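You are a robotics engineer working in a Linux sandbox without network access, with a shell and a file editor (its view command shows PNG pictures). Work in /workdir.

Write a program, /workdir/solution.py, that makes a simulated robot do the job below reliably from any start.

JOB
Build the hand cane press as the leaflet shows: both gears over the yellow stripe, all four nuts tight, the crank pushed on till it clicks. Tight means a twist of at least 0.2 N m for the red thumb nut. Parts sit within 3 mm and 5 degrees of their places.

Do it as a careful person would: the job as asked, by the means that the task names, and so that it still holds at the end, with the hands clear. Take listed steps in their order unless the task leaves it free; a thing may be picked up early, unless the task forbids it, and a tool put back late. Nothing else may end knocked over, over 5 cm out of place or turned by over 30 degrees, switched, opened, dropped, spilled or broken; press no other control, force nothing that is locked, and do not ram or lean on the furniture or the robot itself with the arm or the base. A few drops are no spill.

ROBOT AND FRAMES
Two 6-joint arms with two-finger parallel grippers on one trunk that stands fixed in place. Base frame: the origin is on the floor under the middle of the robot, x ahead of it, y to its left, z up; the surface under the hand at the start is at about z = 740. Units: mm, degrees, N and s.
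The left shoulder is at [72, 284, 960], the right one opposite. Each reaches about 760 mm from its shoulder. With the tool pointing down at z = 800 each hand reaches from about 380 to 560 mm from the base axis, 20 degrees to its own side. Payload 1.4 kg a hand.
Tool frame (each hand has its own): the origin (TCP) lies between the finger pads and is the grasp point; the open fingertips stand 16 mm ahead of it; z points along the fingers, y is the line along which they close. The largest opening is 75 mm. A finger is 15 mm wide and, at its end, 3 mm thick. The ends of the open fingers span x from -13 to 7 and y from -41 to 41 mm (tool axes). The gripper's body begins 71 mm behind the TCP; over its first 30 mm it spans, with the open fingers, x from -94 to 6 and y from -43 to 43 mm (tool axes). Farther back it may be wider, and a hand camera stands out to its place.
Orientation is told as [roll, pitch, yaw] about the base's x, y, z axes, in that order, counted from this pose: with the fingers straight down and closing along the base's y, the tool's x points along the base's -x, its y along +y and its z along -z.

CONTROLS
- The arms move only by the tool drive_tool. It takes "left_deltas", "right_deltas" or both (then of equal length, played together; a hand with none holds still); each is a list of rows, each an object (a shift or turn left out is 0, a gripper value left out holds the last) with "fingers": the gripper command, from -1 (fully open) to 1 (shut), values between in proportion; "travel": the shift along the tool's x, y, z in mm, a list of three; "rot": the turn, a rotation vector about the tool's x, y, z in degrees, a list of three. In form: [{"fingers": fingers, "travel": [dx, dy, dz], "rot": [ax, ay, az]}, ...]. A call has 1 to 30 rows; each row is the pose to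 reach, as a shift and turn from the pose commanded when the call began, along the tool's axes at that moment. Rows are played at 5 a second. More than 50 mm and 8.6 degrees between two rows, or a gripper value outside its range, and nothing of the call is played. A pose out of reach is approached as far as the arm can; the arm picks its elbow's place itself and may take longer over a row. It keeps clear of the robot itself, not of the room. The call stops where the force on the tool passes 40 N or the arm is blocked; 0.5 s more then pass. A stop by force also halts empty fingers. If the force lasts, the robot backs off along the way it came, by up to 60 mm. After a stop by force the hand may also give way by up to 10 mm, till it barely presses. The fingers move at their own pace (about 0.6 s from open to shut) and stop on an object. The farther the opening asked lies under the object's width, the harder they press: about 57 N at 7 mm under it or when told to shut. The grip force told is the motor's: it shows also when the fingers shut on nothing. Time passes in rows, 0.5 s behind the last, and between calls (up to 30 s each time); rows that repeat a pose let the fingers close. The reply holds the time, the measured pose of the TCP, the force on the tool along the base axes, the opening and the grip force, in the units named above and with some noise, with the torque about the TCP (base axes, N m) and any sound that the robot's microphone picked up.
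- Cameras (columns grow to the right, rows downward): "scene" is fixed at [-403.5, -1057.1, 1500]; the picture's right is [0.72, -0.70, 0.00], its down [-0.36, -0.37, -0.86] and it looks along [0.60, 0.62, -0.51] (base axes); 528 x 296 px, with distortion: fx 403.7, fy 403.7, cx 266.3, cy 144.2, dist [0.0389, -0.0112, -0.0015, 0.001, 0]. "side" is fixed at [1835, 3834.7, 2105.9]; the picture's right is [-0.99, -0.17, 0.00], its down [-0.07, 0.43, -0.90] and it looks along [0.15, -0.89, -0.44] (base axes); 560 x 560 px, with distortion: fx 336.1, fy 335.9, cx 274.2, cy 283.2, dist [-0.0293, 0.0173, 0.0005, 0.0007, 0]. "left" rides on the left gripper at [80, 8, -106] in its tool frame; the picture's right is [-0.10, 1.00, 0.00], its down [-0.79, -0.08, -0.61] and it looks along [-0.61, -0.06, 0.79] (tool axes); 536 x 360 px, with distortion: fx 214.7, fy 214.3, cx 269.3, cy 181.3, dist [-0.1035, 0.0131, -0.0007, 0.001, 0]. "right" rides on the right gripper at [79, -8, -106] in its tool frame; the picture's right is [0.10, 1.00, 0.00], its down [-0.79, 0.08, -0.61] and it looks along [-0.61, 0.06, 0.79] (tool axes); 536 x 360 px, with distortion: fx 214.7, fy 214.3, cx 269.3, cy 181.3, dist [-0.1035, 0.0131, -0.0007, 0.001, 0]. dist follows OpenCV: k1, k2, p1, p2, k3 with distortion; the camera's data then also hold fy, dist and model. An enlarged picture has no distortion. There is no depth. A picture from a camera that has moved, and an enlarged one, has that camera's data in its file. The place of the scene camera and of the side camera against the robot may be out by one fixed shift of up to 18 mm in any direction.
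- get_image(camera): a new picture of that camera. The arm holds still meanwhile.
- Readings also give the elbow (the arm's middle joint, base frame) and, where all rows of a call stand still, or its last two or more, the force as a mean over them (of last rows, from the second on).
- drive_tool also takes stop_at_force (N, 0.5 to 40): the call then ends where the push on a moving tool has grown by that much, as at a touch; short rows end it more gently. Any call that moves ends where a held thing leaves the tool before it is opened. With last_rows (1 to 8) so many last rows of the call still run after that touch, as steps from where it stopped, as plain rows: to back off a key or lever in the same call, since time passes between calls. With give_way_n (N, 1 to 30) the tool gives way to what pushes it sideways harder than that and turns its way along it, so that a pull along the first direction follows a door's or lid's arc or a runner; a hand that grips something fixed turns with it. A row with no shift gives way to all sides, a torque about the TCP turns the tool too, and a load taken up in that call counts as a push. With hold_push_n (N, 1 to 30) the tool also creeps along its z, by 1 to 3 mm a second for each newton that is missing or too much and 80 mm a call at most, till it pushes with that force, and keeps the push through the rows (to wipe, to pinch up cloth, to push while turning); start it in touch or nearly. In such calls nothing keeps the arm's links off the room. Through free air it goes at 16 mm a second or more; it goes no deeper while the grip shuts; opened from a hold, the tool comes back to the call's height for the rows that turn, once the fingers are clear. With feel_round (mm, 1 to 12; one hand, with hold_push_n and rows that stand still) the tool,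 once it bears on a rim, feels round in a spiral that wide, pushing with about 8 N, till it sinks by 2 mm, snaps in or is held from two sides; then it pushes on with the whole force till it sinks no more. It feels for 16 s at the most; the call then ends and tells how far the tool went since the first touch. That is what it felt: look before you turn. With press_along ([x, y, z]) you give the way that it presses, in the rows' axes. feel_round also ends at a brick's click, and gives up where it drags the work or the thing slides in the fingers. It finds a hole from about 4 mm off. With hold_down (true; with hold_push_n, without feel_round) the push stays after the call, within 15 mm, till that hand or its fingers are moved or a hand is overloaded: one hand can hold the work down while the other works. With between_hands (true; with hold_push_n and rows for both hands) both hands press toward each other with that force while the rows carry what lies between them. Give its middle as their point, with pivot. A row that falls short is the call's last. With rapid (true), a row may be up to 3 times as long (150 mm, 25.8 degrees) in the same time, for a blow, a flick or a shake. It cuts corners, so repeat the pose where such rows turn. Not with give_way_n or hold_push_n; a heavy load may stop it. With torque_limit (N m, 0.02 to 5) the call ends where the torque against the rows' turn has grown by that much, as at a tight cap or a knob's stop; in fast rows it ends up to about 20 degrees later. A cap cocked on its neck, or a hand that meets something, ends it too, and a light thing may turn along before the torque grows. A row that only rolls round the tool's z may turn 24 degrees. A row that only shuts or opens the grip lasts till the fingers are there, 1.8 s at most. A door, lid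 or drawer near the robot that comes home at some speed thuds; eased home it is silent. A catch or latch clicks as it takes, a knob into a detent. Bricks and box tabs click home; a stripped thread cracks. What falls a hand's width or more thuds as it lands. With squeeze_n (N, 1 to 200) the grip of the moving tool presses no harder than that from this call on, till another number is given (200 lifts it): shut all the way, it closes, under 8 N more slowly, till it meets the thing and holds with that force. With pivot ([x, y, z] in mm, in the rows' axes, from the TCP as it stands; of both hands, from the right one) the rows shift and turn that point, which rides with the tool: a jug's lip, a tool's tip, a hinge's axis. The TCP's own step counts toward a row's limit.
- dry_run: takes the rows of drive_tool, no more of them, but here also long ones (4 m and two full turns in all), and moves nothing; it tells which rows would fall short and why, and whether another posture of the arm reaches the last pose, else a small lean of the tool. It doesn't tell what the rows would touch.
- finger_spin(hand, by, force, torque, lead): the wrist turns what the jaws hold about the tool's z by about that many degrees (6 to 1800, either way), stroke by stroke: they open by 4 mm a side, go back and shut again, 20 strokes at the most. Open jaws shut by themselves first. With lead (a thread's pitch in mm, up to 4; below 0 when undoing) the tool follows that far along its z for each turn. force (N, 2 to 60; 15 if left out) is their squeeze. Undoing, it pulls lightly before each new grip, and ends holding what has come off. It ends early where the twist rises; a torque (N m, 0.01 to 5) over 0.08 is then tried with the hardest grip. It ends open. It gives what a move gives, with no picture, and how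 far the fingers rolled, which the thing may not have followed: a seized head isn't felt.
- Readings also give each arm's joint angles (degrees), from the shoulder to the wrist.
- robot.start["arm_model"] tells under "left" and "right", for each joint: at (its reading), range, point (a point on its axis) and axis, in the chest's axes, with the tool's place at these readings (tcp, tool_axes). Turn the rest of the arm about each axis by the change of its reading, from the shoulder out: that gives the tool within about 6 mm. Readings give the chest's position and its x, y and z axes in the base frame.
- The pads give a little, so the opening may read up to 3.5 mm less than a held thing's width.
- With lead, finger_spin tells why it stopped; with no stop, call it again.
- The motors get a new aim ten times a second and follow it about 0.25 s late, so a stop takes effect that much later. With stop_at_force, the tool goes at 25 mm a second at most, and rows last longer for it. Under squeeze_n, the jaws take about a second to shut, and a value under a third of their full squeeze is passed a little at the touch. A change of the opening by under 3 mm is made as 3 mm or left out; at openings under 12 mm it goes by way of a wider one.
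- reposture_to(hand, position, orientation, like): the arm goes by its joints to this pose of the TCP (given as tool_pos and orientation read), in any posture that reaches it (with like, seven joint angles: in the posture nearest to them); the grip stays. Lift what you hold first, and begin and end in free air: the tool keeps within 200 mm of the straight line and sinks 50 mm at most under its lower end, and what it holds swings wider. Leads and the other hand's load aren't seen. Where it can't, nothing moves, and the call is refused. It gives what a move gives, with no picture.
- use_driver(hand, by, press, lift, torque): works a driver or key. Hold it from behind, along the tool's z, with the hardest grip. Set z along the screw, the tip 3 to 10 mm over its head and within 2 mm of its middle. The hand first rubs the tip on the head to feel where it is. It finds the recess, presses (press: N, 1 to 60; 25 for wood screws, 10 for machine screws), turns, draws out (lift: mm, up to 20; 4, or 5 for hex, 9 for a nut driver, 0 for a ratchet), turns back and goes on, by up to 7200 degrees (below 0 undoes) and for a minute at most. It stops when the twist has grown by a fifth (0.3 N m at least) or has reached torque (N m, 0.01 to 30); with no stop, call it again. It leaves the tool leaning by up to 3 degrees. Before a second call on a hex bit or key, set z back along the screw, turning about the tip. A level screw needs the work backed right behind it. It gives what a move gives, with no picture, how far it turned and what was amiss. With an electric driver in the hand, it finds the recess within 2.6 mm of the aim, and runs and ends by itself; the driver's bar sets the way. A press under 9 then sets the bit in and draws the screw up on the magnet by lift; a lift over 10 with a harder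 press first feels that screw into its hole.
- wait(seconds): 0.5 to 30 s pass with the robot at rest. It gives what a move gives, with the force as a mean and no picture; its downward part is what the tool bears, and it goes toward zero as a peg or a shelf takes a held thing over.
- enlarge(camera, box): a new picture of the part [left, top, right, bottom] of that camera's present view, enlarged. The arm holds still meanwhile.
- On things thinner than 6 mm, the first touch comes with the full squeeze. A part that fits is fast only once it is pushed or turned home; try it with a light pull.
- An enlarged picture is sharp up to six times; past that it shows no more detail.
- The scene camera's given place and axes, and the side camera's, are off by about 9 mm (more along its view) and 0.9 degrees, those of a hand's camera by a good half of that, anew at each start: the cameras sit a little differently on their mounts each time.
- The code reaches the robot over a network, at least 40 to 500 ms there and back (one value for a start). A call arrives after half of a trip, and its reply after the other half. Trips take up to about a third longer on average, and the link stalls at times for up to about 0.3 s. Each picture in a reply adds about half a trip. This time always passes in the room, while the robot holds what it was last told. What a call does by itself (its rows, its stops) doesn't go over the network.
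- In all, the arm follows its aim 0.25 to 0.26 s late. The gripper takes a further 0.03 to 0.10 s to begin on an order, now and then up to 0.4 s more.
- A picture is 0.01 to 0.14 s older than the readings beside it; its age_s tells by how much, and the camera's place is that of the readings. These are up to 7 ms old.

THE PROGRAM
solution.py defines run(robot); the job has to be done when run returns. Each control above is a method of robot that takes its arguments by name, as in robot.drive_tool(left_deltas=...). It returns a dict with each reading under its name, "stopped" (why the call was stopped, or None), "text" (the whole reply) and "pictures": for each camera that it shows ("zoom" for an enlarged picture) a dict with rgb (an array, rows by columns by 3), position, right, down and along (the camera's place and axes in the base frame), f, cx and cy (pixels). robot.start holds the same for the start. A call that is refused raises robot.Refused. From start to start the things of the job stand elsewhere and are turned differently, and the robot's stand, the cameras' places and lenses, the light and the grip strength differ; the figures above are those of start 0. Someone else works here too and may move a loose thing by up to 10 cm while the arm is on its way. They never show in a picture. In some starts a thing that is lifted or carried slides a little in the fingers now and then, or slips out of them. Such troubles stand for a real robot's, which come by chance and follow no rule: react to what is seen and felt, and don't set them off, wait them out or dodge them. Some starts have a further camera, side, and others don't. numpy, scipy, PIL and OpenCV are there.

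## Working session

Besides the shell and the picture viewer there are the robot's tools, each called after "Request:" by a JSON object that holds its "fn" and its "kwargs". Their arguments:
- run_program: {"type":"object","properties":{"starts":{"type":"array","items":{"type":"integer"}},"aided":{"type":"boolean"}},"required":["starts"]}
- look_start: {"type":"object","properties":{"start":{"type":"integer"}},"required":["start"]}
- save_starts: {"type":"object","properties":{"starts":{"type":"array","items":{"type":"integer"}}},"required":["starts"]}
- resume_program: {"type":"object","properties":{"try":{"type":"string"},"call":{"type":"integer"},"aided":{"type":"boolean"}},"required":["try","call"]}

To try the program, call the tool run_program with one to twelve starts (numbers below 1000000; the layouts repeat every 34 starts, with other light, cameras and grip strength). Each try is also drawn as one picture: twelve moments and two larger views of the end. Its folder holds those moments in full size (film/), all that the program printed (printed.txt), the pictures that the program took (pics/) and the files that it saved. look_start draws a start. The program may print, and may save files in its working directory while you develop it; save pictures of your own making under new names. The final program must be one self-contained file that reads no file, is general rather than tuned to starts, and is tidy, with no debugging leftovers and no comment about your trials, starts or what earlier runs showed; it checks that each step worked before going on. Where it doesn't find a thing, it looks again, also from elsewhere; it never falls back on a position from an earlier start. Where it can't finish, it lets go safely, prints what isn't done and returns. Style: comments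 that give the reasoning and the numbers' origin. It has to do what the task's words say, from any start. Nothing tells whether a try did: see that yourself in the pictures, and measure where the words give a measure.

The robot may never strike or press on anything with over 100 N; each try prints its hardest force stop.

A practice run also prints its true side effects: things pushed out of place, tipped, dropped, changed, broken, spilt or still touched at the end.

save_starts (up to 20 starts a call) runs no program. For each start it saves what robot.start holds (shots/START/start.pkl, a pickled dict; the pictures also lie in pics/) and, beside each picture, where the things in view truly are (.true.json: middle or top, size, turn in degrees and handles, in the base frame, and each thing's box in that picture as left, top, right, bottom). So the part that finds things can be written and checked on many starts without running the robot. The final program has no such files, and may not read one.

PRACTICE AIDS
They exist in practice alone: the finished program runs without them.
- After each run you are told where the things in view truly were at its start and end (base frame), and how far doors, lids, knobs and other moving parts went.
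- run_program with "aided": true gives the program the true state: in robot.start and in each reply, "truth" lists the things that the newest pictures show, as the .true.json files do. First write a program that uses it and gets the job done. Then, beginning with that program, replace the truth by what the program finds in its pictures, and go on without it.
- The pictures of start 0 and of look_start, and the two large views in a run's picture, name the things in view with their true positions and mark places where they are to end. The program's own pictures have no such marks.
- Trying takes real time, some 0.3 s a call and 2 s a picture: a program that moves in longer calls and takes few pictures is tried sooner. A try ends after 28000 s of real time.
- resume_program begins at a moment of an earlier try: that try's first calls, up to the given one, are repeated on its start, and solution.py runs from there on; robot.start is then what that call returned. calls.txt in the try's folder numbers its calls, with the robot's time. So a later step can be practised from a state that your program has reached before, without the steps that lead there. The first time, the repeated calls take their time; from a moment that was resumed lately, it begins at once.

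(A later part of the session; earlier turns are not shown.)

```bash
cd /workdir && cat src/92_handle.py
```

```text
# ----------------------------------------------------------------------------
# Taking parts up and putting them down
# ----------------------------------------------------------------------------
class Handler(Bench):
    def relocate(self, picture, part, thorough):
        """Corrects a loose part's pose by a picture; False if it isn't there."""
        kind, screens = part.kind, self.world.screens(part)
        if not picture.shows(part.middle[None])[0] and not thorough:
            return False
        # From another posture the arm's errors shift things by up to 15 mm.
        T = guesses(picture, kind.shape, kind.colour, part.pose[None], 15 / kind.shape.radius, 1, 0.06)[0]
        ray = T[:3, 3] - picture.eye
        T[:3, 3] -= ray * self.world.hovering(kind, T) / ray[2]
        stiffness = springs((10, 10, 3), 6 if kind.leans else (0.6, 0.6, 6))
        starts = [T, part.pose] + [T @ shift(x=x) for x in (-6, 6) if kind in ROLLERS]
        score, share, T = best_fit(picture, kind, starts if thorough else [T], stiffness, 4, screens)
        if thorough and score < GOOD_FIT and kind not in ROLLERS:
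            other = recognise(picture, kind, picture.project(part.middle)[0], screens)[1]
            rival = (0,) if other is None else best_fit(picture, kind, [other], springs(3, 3), 2, screens)
            if rival[0] > score + 0.03 and rival[1] > 0.3:
                score, share, T = rival
        if score < FAIR_FIT + 0.06 * (not thorough) or share < 0.3:
            # Behind its neighbours it can't be checked; the fingers will tell.
            return thorough and outline_likeness(picture, kind, part.pose, screens)[1] < 0.4
        part.rise = self.world.hovering(kind, T)
        part.pose = shift(z=-part.rise) @ T
        return True

    def inspect(self, hand, part):
        """A close look at a part and its neighbours. If the part has gone, it is struck off."""
        world = self.world
        near = [p for p in world.parts if p is not part and not p.fitted and p.kind not in ROLLERS
                and norm(p.middle - part.middle) < 45 + p.kind.shape.radius + min(part.kind.shape.radius, 30)]
        if near:
            picture = hand.look(np.vstack([apply(p.pose, p.kind.shape.probes) for p in near]), 15)
            for other in near:
                self.relocate(picture, other, False)
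        if self.relocate(hand.look(apply(part.pose, part.kind.shape.probes), 24), part, True):
            return True
        world.parts.remove(part)
        self.search(part.middle)
        return False

    def search(self, point):
        """Looks for missing parts round a point, first with the hand that is nearer."""
        side = 1 if point[1] > 0 else -1
        for hand, turned in ((self.hands[side], 0), (self.hands[side], 30 * side), (self.hands[-side], 0)):
            picture = self.overview(hand, point, turned, margin=170)
            if picture is not None and self.note_parts([picture]):
                return True
        return False

    def take(self, part, side, onward):
        """Picks a part up. onward: what each grip, on each twin, will cost later. Returns the grip and twin."""
        hand, kind, world = self.hands[side], part.kind, self.world
        later = onward.min(1) + kind.grip_costs
        for looks in range(4):
            costs, tools, spans = world.pick_costs(side, part, later)
            costs += later[:, None]
            if looks:
                costs += (3 - np.einsum('ijkl,kl->ij', tools[..., :3, :3], hand.tool[:3, :3])) * 4      # rather stay as it is
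            if costs.min() == np.inf:
                return None
            i, j = np.unravel_index(costs.argmin(), costs.shape)
            tool, step = tools[i, j], gap(hand.tool, lifted(tools[i, j], HOVER))
            openings = np.minimum(spans[i, j] + 2 * PLAY + np.arange(0, 45, 2), WIDEST)
            if looks and norm(step[:3]) < 25 and norm(step[3:]) < 20 or looks == 3:
                break
            # The wider the fingers stand, the more the camera sees.
            clear = world.clearance(side, np.tile(lifted(tool, HOVER), (len(openings), 1, 1)), openings, world.solids())
            if not self.travel(hand, joints(side, lifted(tool, HOVER)), openings[(clear + openings / 100).argmax()]):
                return world.missed.append((side, tool))
            if not self.inspect(hand, part):
                return None
        # The fingers go down halfway between the part and its neighbours.
        clear = world.clearance(side, np.tile(tool, (8, 1, 1)), openings[:8], world.solids(part))
        opening = openings[np.minimum(clear + 1.5, (openings[:8] - spans[i, j]) / 2).argmax()]
        tool, seen = shift(z=part.rise) @ tool, shift(z=part.rise) @ part.pose
        hand.glide(lifted(tool, HOVER), opening=opening)
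        down = hand.glide(tool, 10) and hand.settle(tool, 2.5, 3) < (7 if kind in ROLLERS else 4.5)
        if down:
            hand.grip(0)
        if not down or not -5 < hand.opening - kind.widths[i] < 4.5:
            hand.grip(opening)
            hand.glide(lifted(hand.tool, HOVER), 10)
            return world.missed.append((side, tool))
        j = onward[i].argmin()
        hand.part, hand.width, hand.weight, hand.slipped_at = part, hand.opening, kind.weight, part.middle
        hand.held = inv(hand.tool) @ seen @ kind.twins[costs[i].argmin()] @ inv(kind.twins[j])
        hand.held = hand.squared(hand.held, inv(kind.grips[i, j]))
        above = shift(z=HOVER) @ hand.tool
        if not hand.glide(above, 12):      # at full reach, a roller's weight may make the arm lag so far that it stops
            hand.glide(above, 6)
        self.check_hold(hand, mm=3)
        return i, j

    def check_hold(self, hand, press=None, mm=1.0):
        """Looks how the part lies in the fingers, expecting it within so many mm. False if it doesn't show there."""
        kind, held = hand.part.kind, hand.held
        picture = hand.look(apply(hand.tool @ held, kind.shape.probes), 8)
        tool, screens = hand.tool, self.world.screens(hand.part, press)

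        def fitted(starts, mm):
            # The pads fix it across them; along them it may slide and swing.
            stiffness = springs((mm, 0.7, mm), 2 * mm if kind is NUT else (1.5, 2 * mm, 1.5), tool[:3, :3])
            score, share, T = best_fit(picture, kind, starts, stiffness, 2 + mm, screens)
            return score * (share > 0.2 and hand.touches(kind.shape, inv(tool) @ T)), T

        score, found = fitted([tool @ held], mm)
        if score < GOOD_FIT and outline_likeness(picture, kind, tool @ held, screens)[1] > 0.3:
            swings = np.arange(-5, 6) * (4 if kind.shape.radius > 45 else 8)
            swung = np.array([tool @ shift(z=z) @ turn('y', a) @ held for a in swings for z in (0, 6, 12)])
            starts = guesses(picture, kind.shape, kind.colour, swung, 8 / kind.shape.radius, 3, 0.05)
            starts = [tool @ shift(y=-(inv(tool) @ T @ inv(held))[1, 3]) @ inv(tool) @ T for T in starts]
            for rival, other in [fitted([T], 3) for T in starts + [tool @ shift(x=x) @ held for x in (-5, 0, 5)]]:
                if rival - 0.05 > score:
                    score, found = rival - 0.05, other
        if score > 0.45:
            if kind is NUT:      # how its ribs stand is of no account
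                found[:3, :3] = least_turn(tool[:3, :3] @ held[:3, 2], found[:3, 2]) @ tool[:3, :3] @ held[:3, :3]
            hand.held = inv(tool) @ found
        return score > 0.45

    def let_go(self, hand, play=PLAY):
        hand.relax()
        hand.grip(min(hand.width + 2 + 2 * play, WIDEST))
        hand.part = None

    def put_down(self, hand, T):
        """Sets the held part on the table at pose T."""
        part = hand.part
        if not self.travel(hand, joints(hand.side, shift(z=HOVER) @ T @ inv(hand.held))):
            raise Mishap('the arm was stopped on its way')
        self.check_hold(hand)
        tool = T @ inv(hand.held)
        hand.glide(shift(z=3) @ tool, 10)
        hand.weight = 0.0
        hand.glide(shift(z=-3) @ tool)      # a little too low, so that it surely rests
        part.pose = shift(z=-self.world.hovering(part.kind, hand.tool @ hand.held)) @ hand.tool @ hand.held
        self.let_go(hand)
        hand.glide(lifted(tool, HOVER), 12)

    def empty_hands(self):
        """After a mishap: puts down what a hand still holds, and looks for what it has lost."""
        world = self.world
        for side, hand in self.hands.items():
            if not hand.back_out() and hand.part:      # the part is stuck in the press
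                hand.relax()
                hand.part.pose = hand.tool @ hand.held
                self.let_go(hand, 3)
                hand.glide(hand.tool @ shift(z=-50), 10)
            part = hand.part
            if part and (self.check_hold(hand) or hand.opening > 4):
                poses, costs = world.resting_places(part.kind, world.solids(part))
                poses, costs = np.vstack([[part.pose], *poses]), np.r_[0, costs.ravel()]      # or back where it lay
                if part.kind in ROLLERS:      # anywhere but in its cradles it might roll off the table
                    poses, costs = poses[:1], costs[:1]
                poses = (poses[:, None] @ part.kind.twins).reshape(-1, 4, 4)
                tools = poses @ inv(hand.held)
                costs = np.repeat(costs, len(part.kind.twins)) + world.reach_costs(side, tools, TABLE_Z - 20)
                best = np.argsort(costs)[:300]
                costs = costs[best] - world.clearance(side, tools[best], hand.opening + 2 * PLAY, world.solids(part))
                if costs.min() == np.inf:
                    raise Unfinished(f'there is nowhere to put the {part.kind.name} down')
                self.put_down(hand, poses[best[costs.argmin()]])
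            elif part:
                hand.part, hand.weight = None, 0.0
                world.parts.remove(part)
                self.search(np.r_[hand.slipped_at[:2], TABLE_Z + BOARD])

    def move(self, part, ends, keep_out=(), worth=np.inf):
        """Carries a part to a spot from which it is better taken; False if there is no way to that costs less than worth."""
        starts = {side: self.world.pick_costs(side, part)[0] for side in self.hands}
        stop = self.world.stopover(part, starts, ends, keep_out)
        if stop is None or stop[0] > worth:
            return False
        _, side, T, there = stop
        if self.take(part, side, there):
            self.put_down(self.hands[side], T)
        return True

    def unblock(self, part, ends):
        """Moves away a neighbour that keeps the hands from a part. ends gives a kind's grip costs for fitting."""
        world = self.world
        near = [p for p in world.parts if p is not part and not p.fitted and p.kind not in ROLLERS
                and norm(p.middle - part.middle) < p.kind.shape.radius + part.kind.shape.radius + 50]
        near.sort(key=lambda p: min(world.pick_costs(side, part, without=p)[0].min() for side in self.hands))
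        room_for_it = (Shape([box((-60, 60), (-60, 60), (-30, 30))], pitch=40), pose(part.middle))
        return any(self.move(p, ends(p.kind), [room_for_it]) for p in near)

    # -- drawing the frame near --------------------------------------------------
    def draw_near(self, ends, within=15):
        """Slides the frame along the lane between the boards, to where both hands can reach into it."""
        world, bench = self.world, self.stands[0]
        ways = np.arange(0, 261, 5)
        middles = apply(bench, ways[:, None] * -Y_AXIS)
        way = ways[(middles[:, 0] > 427) & (world.ground.within(world.ground.table, middles) > 70)].max(initial=0)
        goal, lane = bench @ shift(y=-way), Shape([box((-108, 108), (-88 - way, 0), (0, 50))], pitch=40)
        if norm(gap(world.press, goal)[:3]) < within:
            return
        for _ in range(10):
            blocking = [p for p in world.parts if not p.fitted
                        and lane.distance(apply(inv(bench) @ p.pose, p.kind.shape.corners)).min() < 0]
            if not any(self.move(p, ends(p.kind, goal), [(lane, bench), (FRAME, goal)]) for p in blocking):
                break
        for splay in (12, 18, 15):
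            self.drag(goal, splay)
            self.review_frame()
            if norm(gap(world.press, goal)[:3]) < within:
                break

    def review_frame(self):
        """Finds out where the frame stands after it has moved."""
        self.stands.append(self.world.press)
        if not any([self.view_frame(hand, *view) for hand in self.hands.values() for view in ((20, 50, 0), (60, 45, 0))]):
            raise Unfinished('the press frame was lost from sight')

    def drag(self, goal, splay):
        """Each hand pinches a pier, the low pillar at the front of a cheek, and they draw the frame to the goal.

        The hands point inward by splay degrees, or they would be too close to each other.
        """
        world, start, hands = self.world, self.world.press, list(self.hands.values())
        grips, stands = [], np.array([start, *line(start, goal, 30, 5)])
        for hand in hands:
            across = rot('z', -hand.side * splay) @ X_AXIS
            options = np.array([T for T, _, _ in pinches((-hand.side * CHEEK_X, -60, 62), across, -UP, 15, range(20, 71, 5), [0])])
            tools = stands[:, None] @ options
            costs = strain(hand.slack(tools)).max(0) + tightness(world.clearance(hand.side, tools[0], 42, world.solids()))
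            if costs.min() == np.inf:
                return
            grips.append(options[costs.argmin()])
        arrived = []
        for hand, grip in zip(hands, grips):
            self.arch(hand, joints(hand.side, start @ grip @ shift(z=-60)), 50)
            picture = hand.look(apply(start, FRAME.probes))
            seen, score = self.fit_frame(picture, start, 6, (16, 10, 6, 4))
            arrived.append(score > 0.45 and hand.glide(seen @ grip, 12, 42) and hand.settle(seen @ grip, 4, 2) < 6)
        if all(arrived):
            for hand in hands:
                hand.grip(0)
            self.pull(hands, goal)
        drive_both(hands, [[hand.q] * 3 for hand in hands], (44, 44))
        drive_both(hands, [hand.led(hand.straight(hand.tool, shift(z=30) @ hand.tool @ shift(z=-50), 15)) for hand in hands])

    def pull(self, hands, goal):
        aim = self.world.press
        grips = [inv(aim) @ hand.tool for hand in hands]
        pinched, leads = np.array([grip[:3, 3] for grip in grips]), np.zeros((2, 3))
        for _ in range(int(norm(gap(aim, goal)[:3]) / 12) + 10):
            # The arms give some 25 mm before the frame slides, so each aim leads by what its hand has lagged.
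            # Across the lane they share one lead, so that they don't work against each other.
            lags = apply(inv(aim), [hand.tool[:3, 3] for hand in hands]) - pinched
            lags[:, 0], lags[:, 2] = lags[:, 0].mean(), 0
            if np.allclose(aim, goal) and norm(lags).max() < 4 or norm(leads).max() > 55:
                break
            leads, aim = leads - 0.6 * lags, line(aim, goal, 12, 2)[0]
            if not drive_both(hands, [[joints(hand.side, aim @ shift(*lead) @ grip)] for hand, grip, lead in zip(hands, grips, leads)]):
                break
        # The arms must stop pulling before the fingers open, or they would spring away.
        drive_both(hands, [[hand.q] * 2 for hand in hands])
        tools = np.array([hand.tool[:3, 3] for hand in hands])
        across, before = tools[1] - tools[0], pinched[1] - pinched[0]
        R = rot('z', np.degrees(np.arctan2(across[1], across[0]) - np.arctan2(before[1], before[0])))
        self.world.press = pose(np.r_[(tools.mean(0) - R @ pinched.mean(0))[:2], TABLE_Z], R)
```

```bash
cd /workdir && cat src/60_hand.py src/70_kinds.py
```

```text
# ----------------------------------------------------------------------------
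# One arm with its gripper and camera. All poses here are true ones, as far as
# they are known; the motors' readings differ from them by self.error(q).
# ----------------------------------------------------------------------------
WIDEST = 75.0
# How far each joint's aim has to lead before friction lets it move, in degrees (from the readings).
DEADBAND = np.array([0.3, 0.8, 0.65, 0.6, 0.55, 0.55])
# Shaking the aim to and fro, less each row, leaves the joints in the middle of their dead bands.
# The signs make the joints' effects on the tool partly cancel.
SHAKE = DEADBAND * (1, 1, -1, -1, 1, 1)
FADING = (2.5, -2.2, 1.9, -1.6, 1.3, -1.0, 0.7, 0.0)
GIVE = np.degrees(1 / np.array([80, 80, 80, 10, 10, 10.0]))      # degrees that a joint yields for each N m
FINGER_SHAPES = [Shape([p * (1, s, 1) for p in finger_pieces(0)], pitch=30) for s in (1, -1)]
BODY_SHAPE = Shape([box((-94, 8), (-45, 45), (-101, -65))], pitch=30)


class Mishap(Exception):
    """A try has gone wrong, but another may work."""


class Hand:
    def __init__(self, robot, name):
        self.robot, self.name, self.side, self.reply = robot, name, SIDES[name], robot.start
        self.optics = robot.start['pictures'][name]
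        self.told_mount = inv(self.read_pose()) @ camera_pose(self.optics)
        self.mount = self.told_mount        # the camera in tool axes
        self.gains = np.ones(3)             # the camera's colour correction
        self.offsets = np.zeros(6)          # true joint angles less read ones
        self.bias = np.zeros(6)             # what the aims must lead by at rest, beyond the load's share
        self.weight = 0.0                   # of the load, in N
        self.push = np.zeros(3)             # the force that the load is to press with, in N
        self.command = self.read_pose()
        self.read_q = joints(self.side, self.command)
        self.stopped, self.clicked = None, False
        self.mate = None                    # the other hand
        self.part, self.held = None, None   # what it carries, and that part's pose in tool axes
        self.width = 0.0                    # the opening when it took that part
        self.slipped_at = None              # where it was when a part last slipped
        self.retreat = []                   # tool poses that lead out of the press, the last one first

    # -- state ---------------------------------------------------------------
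    def reading(self, key):
        return np.array(self.reply[f'{self.name}_{key}'], float)

    def read_pose(self):
        axes = Rotation.from_euler('xyz', self.reading('orientation'), degrees=True).as_matrix()
        return pose(self.reading('tool_pos'), axes @ TOOL_DOWN)

    def error(self, q):
        return self.offsets + sag(q)

    def slack(self, tools):
        """Degrees to the nearest joint limit at each tool pose. The elbow swings fast near full reach: it counts a third."""
        q = joints(self.side, tools)
        q -= self.error(q)
        return np.minimum((q - LOWEST) / (1, 1, 3, 1, 1, 1), HIGHEST - q).min(-1)

    @property
    def q(self):
        return self.read_q + self.error(self.read_q)

    def droop(self, q):
        """How far the motors' aim has to lie beyond posture q to bear the load and to push there.

        The joints are soft, so this pushes straight where an aim beyond the work would bend the wrist.
        """
        force = self.weight * UP + self.push
        if not force.any():
            return self.bias
        point = 14 * UP if self.part is None else self.held[:3, 3]      # the fingertips, or the load's middle
        return self.bias + GIVE * np.degrees(levers(self.side, q, point) @ force / 1000)

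    @property
    def tool(self):
        return forward(self.side, self.q)

    @property
    def opening(self):
        return float(self.reading('opening'))

    def note(self, reply, command):
        self.reply, self.command = reply, command
        self.read_q = joints(self.side, self.read_pose())

    def take(self, reply, command):
        self.note(reply, command)
        self.clicked |= any(sound in reply['text'].partition('heard:')[2] for sound in ('click', 'snap'))
        self.stopped = reply['stopped'] or 'out of reach' in reply['text']
        if self.stopped:      # that moves the commands of both arms, by amounts that the reply doesn't tell
            self.mate.reply = reply
            self.mate.resync()
            self.resync()

    # -- motion --------------------------------------------------------------
    def aim_for(self, q):
        """What the motors are told for a true posture."""
        return np.clip(q - self.error(q) + self.droop(q), LOWEST + (-20, -20, -4, 0.5, 0.5, 0.5), HIGHEST + (20, 5, 5, -0.5, -0.5, -0.5))

    def rows(self, aims, opening=None):
        """drive_tool rows for a list of joint aims, and the command that they end at."""
        poses = forward(self.side, np.array([self.aim_for(q) for q in aims]))
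        rows = [{'travel': D[:3, 3].tolist(), 'rot': rotvec(D[:3, :3]).tolist()} for D in inv(self.command) @ poses]
        if opening is not None:
            for row in rows:
                row['fingers'] = float(np.clip(1 - 2 * opening / WIDEST, -1, 1))
        return rows, poses[-1]

    def spaced(self, aims, rapid=False):
        """The aims with more put in between where a row would be too long for drive_tool."""
        last, longer = joints(self.side, self.command), 3 if rapid else 1
        last, out = last + self.error(last) - self.droop(last), []
        for q in aims:
            for n in itertools.count(1):
                steps = np.linspace(last, q, n + 1)
                T = forward(self.side, np.array([self.aim_for(s) for s in steps]))
                if norm(np.diff(T[:, :3, 3], axis=0)).max() < 46 * longer and max(
                        norm(rotvec(a[:3, :3].T @ b[:3, :3])) for a, b in zip(T, T[1:])) < 7.9 * longer:
                    break
            out += list(steps[1:])
            last = q
        return out

    def play(self, aims, opening=None, **options):
        """Plays joint aims, one a row. False if the robot stopped on the way."""
        aims = self.spaced(aims, options.get('rapid'))
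        for i in range(0, len(aims), 30):
            rows, command = self.rows(aims[i:i + 30], opening)
            self.take(self.robot.drive_tool(**{self.name + '_deltas': rows}, **options), command)
            if self.part and (self.opening < self.width - 2.5 or 'left the tool' in str(self.stopped)):
                self.slipped_at, self.width = self.tool[:3, 3], self.opening
                raise Mishap(f'the {self.part.kind.name} slipped')
            if self.stopped:
                return False
        return True

    def led(self, path):
        """Aims for a path of joint angles: each joint that has to move is led by its dead band."""
        aims, stuck = [], self.q
        for q in path:
            moves = np.abs(q - stuck) > 0.12
            aims.append(q + DEADBAND * np.sign(q - stuck) * moves)
            stuck = np.where(moves, q, stuck)
        return aims

    def straight(self, start, end, mm=25, degrees=5):
        return joints(self.side, np.array(line(start, end, mm, degrees)))

    def glide(self, T, mm=25, opening=None, **options):
        return self.play(self.led(self.straight(self.tool, T, mm)), opening, **options)

    def back_out(self):
        """Leaves the press the way it came. False if it is held back."""
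        corners, self.retreat, self.push = [self.tool] + self.retreat[::-1], [], np.zeros(3)
        if len(corners) > 1:
            self.play(self.led(np.vstack([self.straight(a, b, 8) for a, b in zip(corners, corners[1:])])))
        return norm(gap(self.tool, corners[-1])[:3]) < 18

    def settle(self, T, within=1.0, tries=3, fading=FADING):
        """Brings the tool to rest at T by the readings, as near as friction allows. Returns the distance left."""
        q = joints(self.side, T)
        for _ in range(tries):
            if norm(gap(self.tool, T)[:3]) < within or not self.play([q + k * SHAKE for k in fading]):
                break
            self.bias = np.clip(self.bias + 0.45 * (q - self.q), -1.8, 1.8)
        return norm(gap(self.tool, T)[:3])

    def rattle(self, T, push, shakes=(1.5, -1.5, 1.5, -1.5, 0)):
        """Aims at T, pushes (N) and shakes: the joints don't stick, and what it holds finds a hole 2 mm off."""
        self.push = push
        self.play([joints(self.side, T) + k * SHAKE for k in shakes])
        self.push = np.zeros(3)

    def relax(self):
        """Aims where the arm stands, so that it no longer pushes or carries anything."""
        self.push, self.weight = np.zeros(3), 0.0
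        self.play([self.q] * 2)

    @staticmethod
    def squared(held, planned):
        """A part's pose in the hand once the pads have centred it and turned it square to them."""
        R = least_turn(held[:3, :3] @ planned[1, :3], Y_AXIS) @ held[:3, :3]
        pinched = inv(planned)[:3, 3]
        return pose(apply(held, pinched) * (1, 0, 1) - R @ pinched, R)

    def touches(self, shape, held):
        """Whether both pads would bear on a part that lay so in the hand."""
        pads = [box((-12, -6, 0, 6), [side * self.opening / 2], (-6, 0, 5, 10, 15)) for side in (1, -1)]
        return all(shape.distance(apply(inv(held), pad)).min() < 2.5 for pad in pads)

    def grip(self, opening, squeeze=200):
        """Moves the fingers alone; such a row lasts till they are there. A squeeze of 200 N is no limit."""
        row = {'fingers': float(np.clip(1 - 2 * opening / WIDEST, -1, 1))}
        self.take(self.robot.drive_tool(**{self.name + '_deltas': [row]}, squeeze_n=squeeze), self.command)

    def resync(self):
        """Gives the arm an absolute aim where it stands, so that the command is known again."""
        T = self.read_pose()
        angles = Rotation.from_matrix(T[:3, :3] @ TOOL_DOWN).as_euler('xyz', degrees=True)
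        self.note(self.reply, T)
        with contextlib.suppress(self.robot.Refused):
            self.note(self.robot.reposture_to(hand=self.name, position=T[:3, 3].tolist(), orientation=angles.tolist(),
                                              like=self.reading('joint angles').tolist()), T)

    # -- sight ---------------------------------------------------------------
    def screens(self, tool, grown=1.0):
        half = self.opening / 2
        return [(FINGER_SHAPES[0], tool @ shift(y=half), grown), (FINGER_SHAPES[1], tool @ shift(y=-half), grown),
                (BODY_SHAPE, tool, 3.0)]

    def look(self, points=None, margin=15):
        """An enlarged picture round the points with so many mm to spare, or of the whole view."""
        size = np.array(self.optics['rgb'].shape[1::-1])
        low, high = np.zeros(2), size
        if points is not None:
            X = apply(inv(self.tool @ self.mount), np.atleast_2d(points))
            depth = np.maximum(X[:, 2:], 40)
            x = np.clip(np.vstack([(X[:, :2] + s * margin) / depth for s in (-1, 1)]), -1.5, 1.5)
            r2, (k1, k2) = np.sum(x * x, axis=1, keepdims=True), self.optics['dist'][:2]
            u = x * (1 + k1 * r2 + k2 * r2 ** 2) * self.optics['f'] + (self.optics['cx'], self.optics['cy'])
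            low, high = np.clip(u.min(0), 0, size), np.clip(u.max(0), 0, size)
            half = np.maximum((high - low) / 2, (45, 30))      # six times enlarged is the most that is sharp
            middle = np.clip((low + high) / 2, half, size - half)
            low, high = middle - half, middle + half
        data = self.robot.enlarge(camera=self.name, box=[int(round(v)) for v in (*low, *high)])['pictures']['zoom']
        # The picture's own camera pose is fresher than the last reply's readings.
        self.read_q = joints(self.side, camera_pose(data) @ inv(self.told_mount))
        tool = self.tool
        return Picture(data, tool @ self.mount, self.screens(tool), self.gains)

    def find_mount(self):
        """Learns where the camera truly sits on the hand from where it sees the fingers."""
        fingers = Shape(mirrored(finger_pieces(self.opening), 'y'))
        tool = self.tool
        picture = self.look(apply(tool, fingers.corners[fingers.corners[:, 2] > -50]), 8)
        picture.screens = [(BODY_SHAPE, tool, 3.0)]
        # The mounts are off by some 5 mm and half a degree.
        T, score, _ = fit(picture, fingers, tool, springs(4, 0.5), (24, 16, 10, 6, 4), 'dark', most=600)
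        self.mount = inv(T) @ picture.camera
        return score


def drive_both(hands, aims, openings=(None, None), **options):
    """Plays a list of aims for each hand together; the shorter list waits at its end."""
    aims = [hand.spaced(a) for hand, a in zip(hands, aims)]
    count = max(len(a) for a in aims)
    aims = [a + a[-1:] * (count - len(a)) for a in aims]
    for i in range(0, count, 30):
        calls = [hand.rows(a[i:i + 30], o) for hand, a, o in zip(hands, aims, openings)]
        reply = hands[0].robot.drive_tool(**{h.name + '_deltas': rows for h, (rows, _) in zip(hands, calls)}, **options)
        hands[0].note(reply, calls[0][1])
        hands[1].take(reply, calls[1][1])
        if hands[1].stopped:
            return False
    return True


# ----------------------------------------------------------------------------
# The kinds of part: how they look, how they may lie, and how to hold them
# ----------------------------------------------------------------------------
X_AXIS, Y_AXIS = np.eye(3)[:2]
HALF_TURN = [np.eye(4), turn('z', 180)]
ANY_SIDE_UP = HALF_TURN + [turn('x', 180), turn('y', 180)]


def all_round(axis):
    return [turn(axis, a) for a in range(0, 360, 15)]


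class Kind:
    """weight: in N. sure: a likeness that only a true fit reaches. twins: the turns that leave the part as it was.
    ups: its directions that point up when it rests flat."""

    def __init__(self, name, count, weight, shape, colour, sure, twins, ups, leans=True):
        self.name, self.count, self.weight, self.shape, self.colour = name, count, weight, shape, colour
        self.sure, self.twins, self.leans = sure, np.array(twins), leans
        self.rests = [least_turn(np.array(up) + 1e-6, UP) for up in ups]
        self.flat = self.distinct([rot('z', a) @ R for R in self.rests for a in range(0, 360, 6)], 4)
        self.tilted = None

    def distinct(self, turns, degrees):
        """Thins out a list of turns, so that no two, twins counted, lie closer than so many degrees."""
        kept = turns[0][None]
        for R in turns[1:]:
            traces = (R @ self.twins[:, :3, :3]).reshape(-1, 9) @ kept.reshape(-1, 9).T
            if traces.max() < 1 + 2 * np.cos(np.radians(degrees + 7.5 * (len(self.twins) > 4))):
                kept = np.concatenate([kept, R[None]])
        return kept

    def any_way(self):
        """Turns that cover all the ways in which it might lean."""
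        if self.tilted is None:
            slim = self.shape.radius > 45      # a long part leans by little, but its heading matters more
            leans = [rot('x', a) @ rot('y', b) for a in (-16, 0, 16) for b in (-8, 0, 8)]
            turns = ([R @ lean for R in self.flat for lean in leans] if slim else
                     list(Rotation.random(3000, random_state=0).as_matrix()))
            self.tilted = self.distinct(turns, 6 if slim else 15)
        return self.tilted

    def lowest(self, R):
        """The height of its lowest point above its origin, for a turn or a stack of them."""
        return (R[..., 2, :] @ self.shape.corners.T).min(-1)


PAN = Kind('pan', 1, 0.6, pan_shape(), 'grey', 0.73, HALF_TURN, [UP, Y_AXIS])
STRAINER = Kind('strainer', 1, 0.5, strainer_shape(), 'grey', 0.74, HALF_TURN, [UP], False)
BRASS = Kind('brass block', 2, 1.7, block_shape(13.8, 1, 0), 'brass', 0.68, HALF_TURN, [UP, -UP, X_AXIS, Y_AXIS])
WHITE = Kind('white block', 2, 0.5, block_shape(26.8, 1, 1), 'white', 0.69, ANY_SIDE_UP, [UP, X_AXIS, Y_AXIS])
BLACK = Kind('black block', 2, 0.3, block_shape(12.8, 0, 1), 'dark', 0.72, HALF_TURN, [UP, -UP, X_AXIS, Y_AXIS])
SHORT = Kind('short roller', 1, 5.0, roller_shape(78), 'grey or dark', 0.6, all_round('x'), [UP], False)
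LONG = Kind('long roller', 1, 5.3, roller_shape(103), 'grey or dark', 0.6, all_round('x'), [UP], False)
BRIDGE = Kind('bridge', 2, 0.7, bridge_shape(), 'grey', 0.74, ANY_SIDE_UP, [UP, X_AXIS], False)
NUT = Kind('nut', 4, 0.2, nut_shape(), 'red', 0.72, all_round('z'), [UP, -UP, X_AXIS])
FEED = Kind('feed plate', 1, 0.3, feed_shape(), 'yellow', 0.62, HALF_TURN, [UP, -UP, Y_AXIS])
CRANK = Kind('crank', 1, 1.0, crank_shape(), 'green or red', 0.58, [np.eye(4)], [X_AXIS, Y_AXIS, -Y_AXIS])
# How many to look for, the plainest to see first. Both rollers are sought as short ones and told apart later.
SOUGHT = {kind: kind.count + (kind is SHORT) for kind in (FEED, CRANK, NUT, BRASS, SHORT, PAN, STRAINER, WHITE, BRIDGE, BLACK)}
ROLLERS, BLOCKS, PLATES = (SHORT, LONG), (BRASS, WHITE, BLACK), (PAN, STRAINER, BRIDGE, FEED)
FRAME = frame_shape()
```

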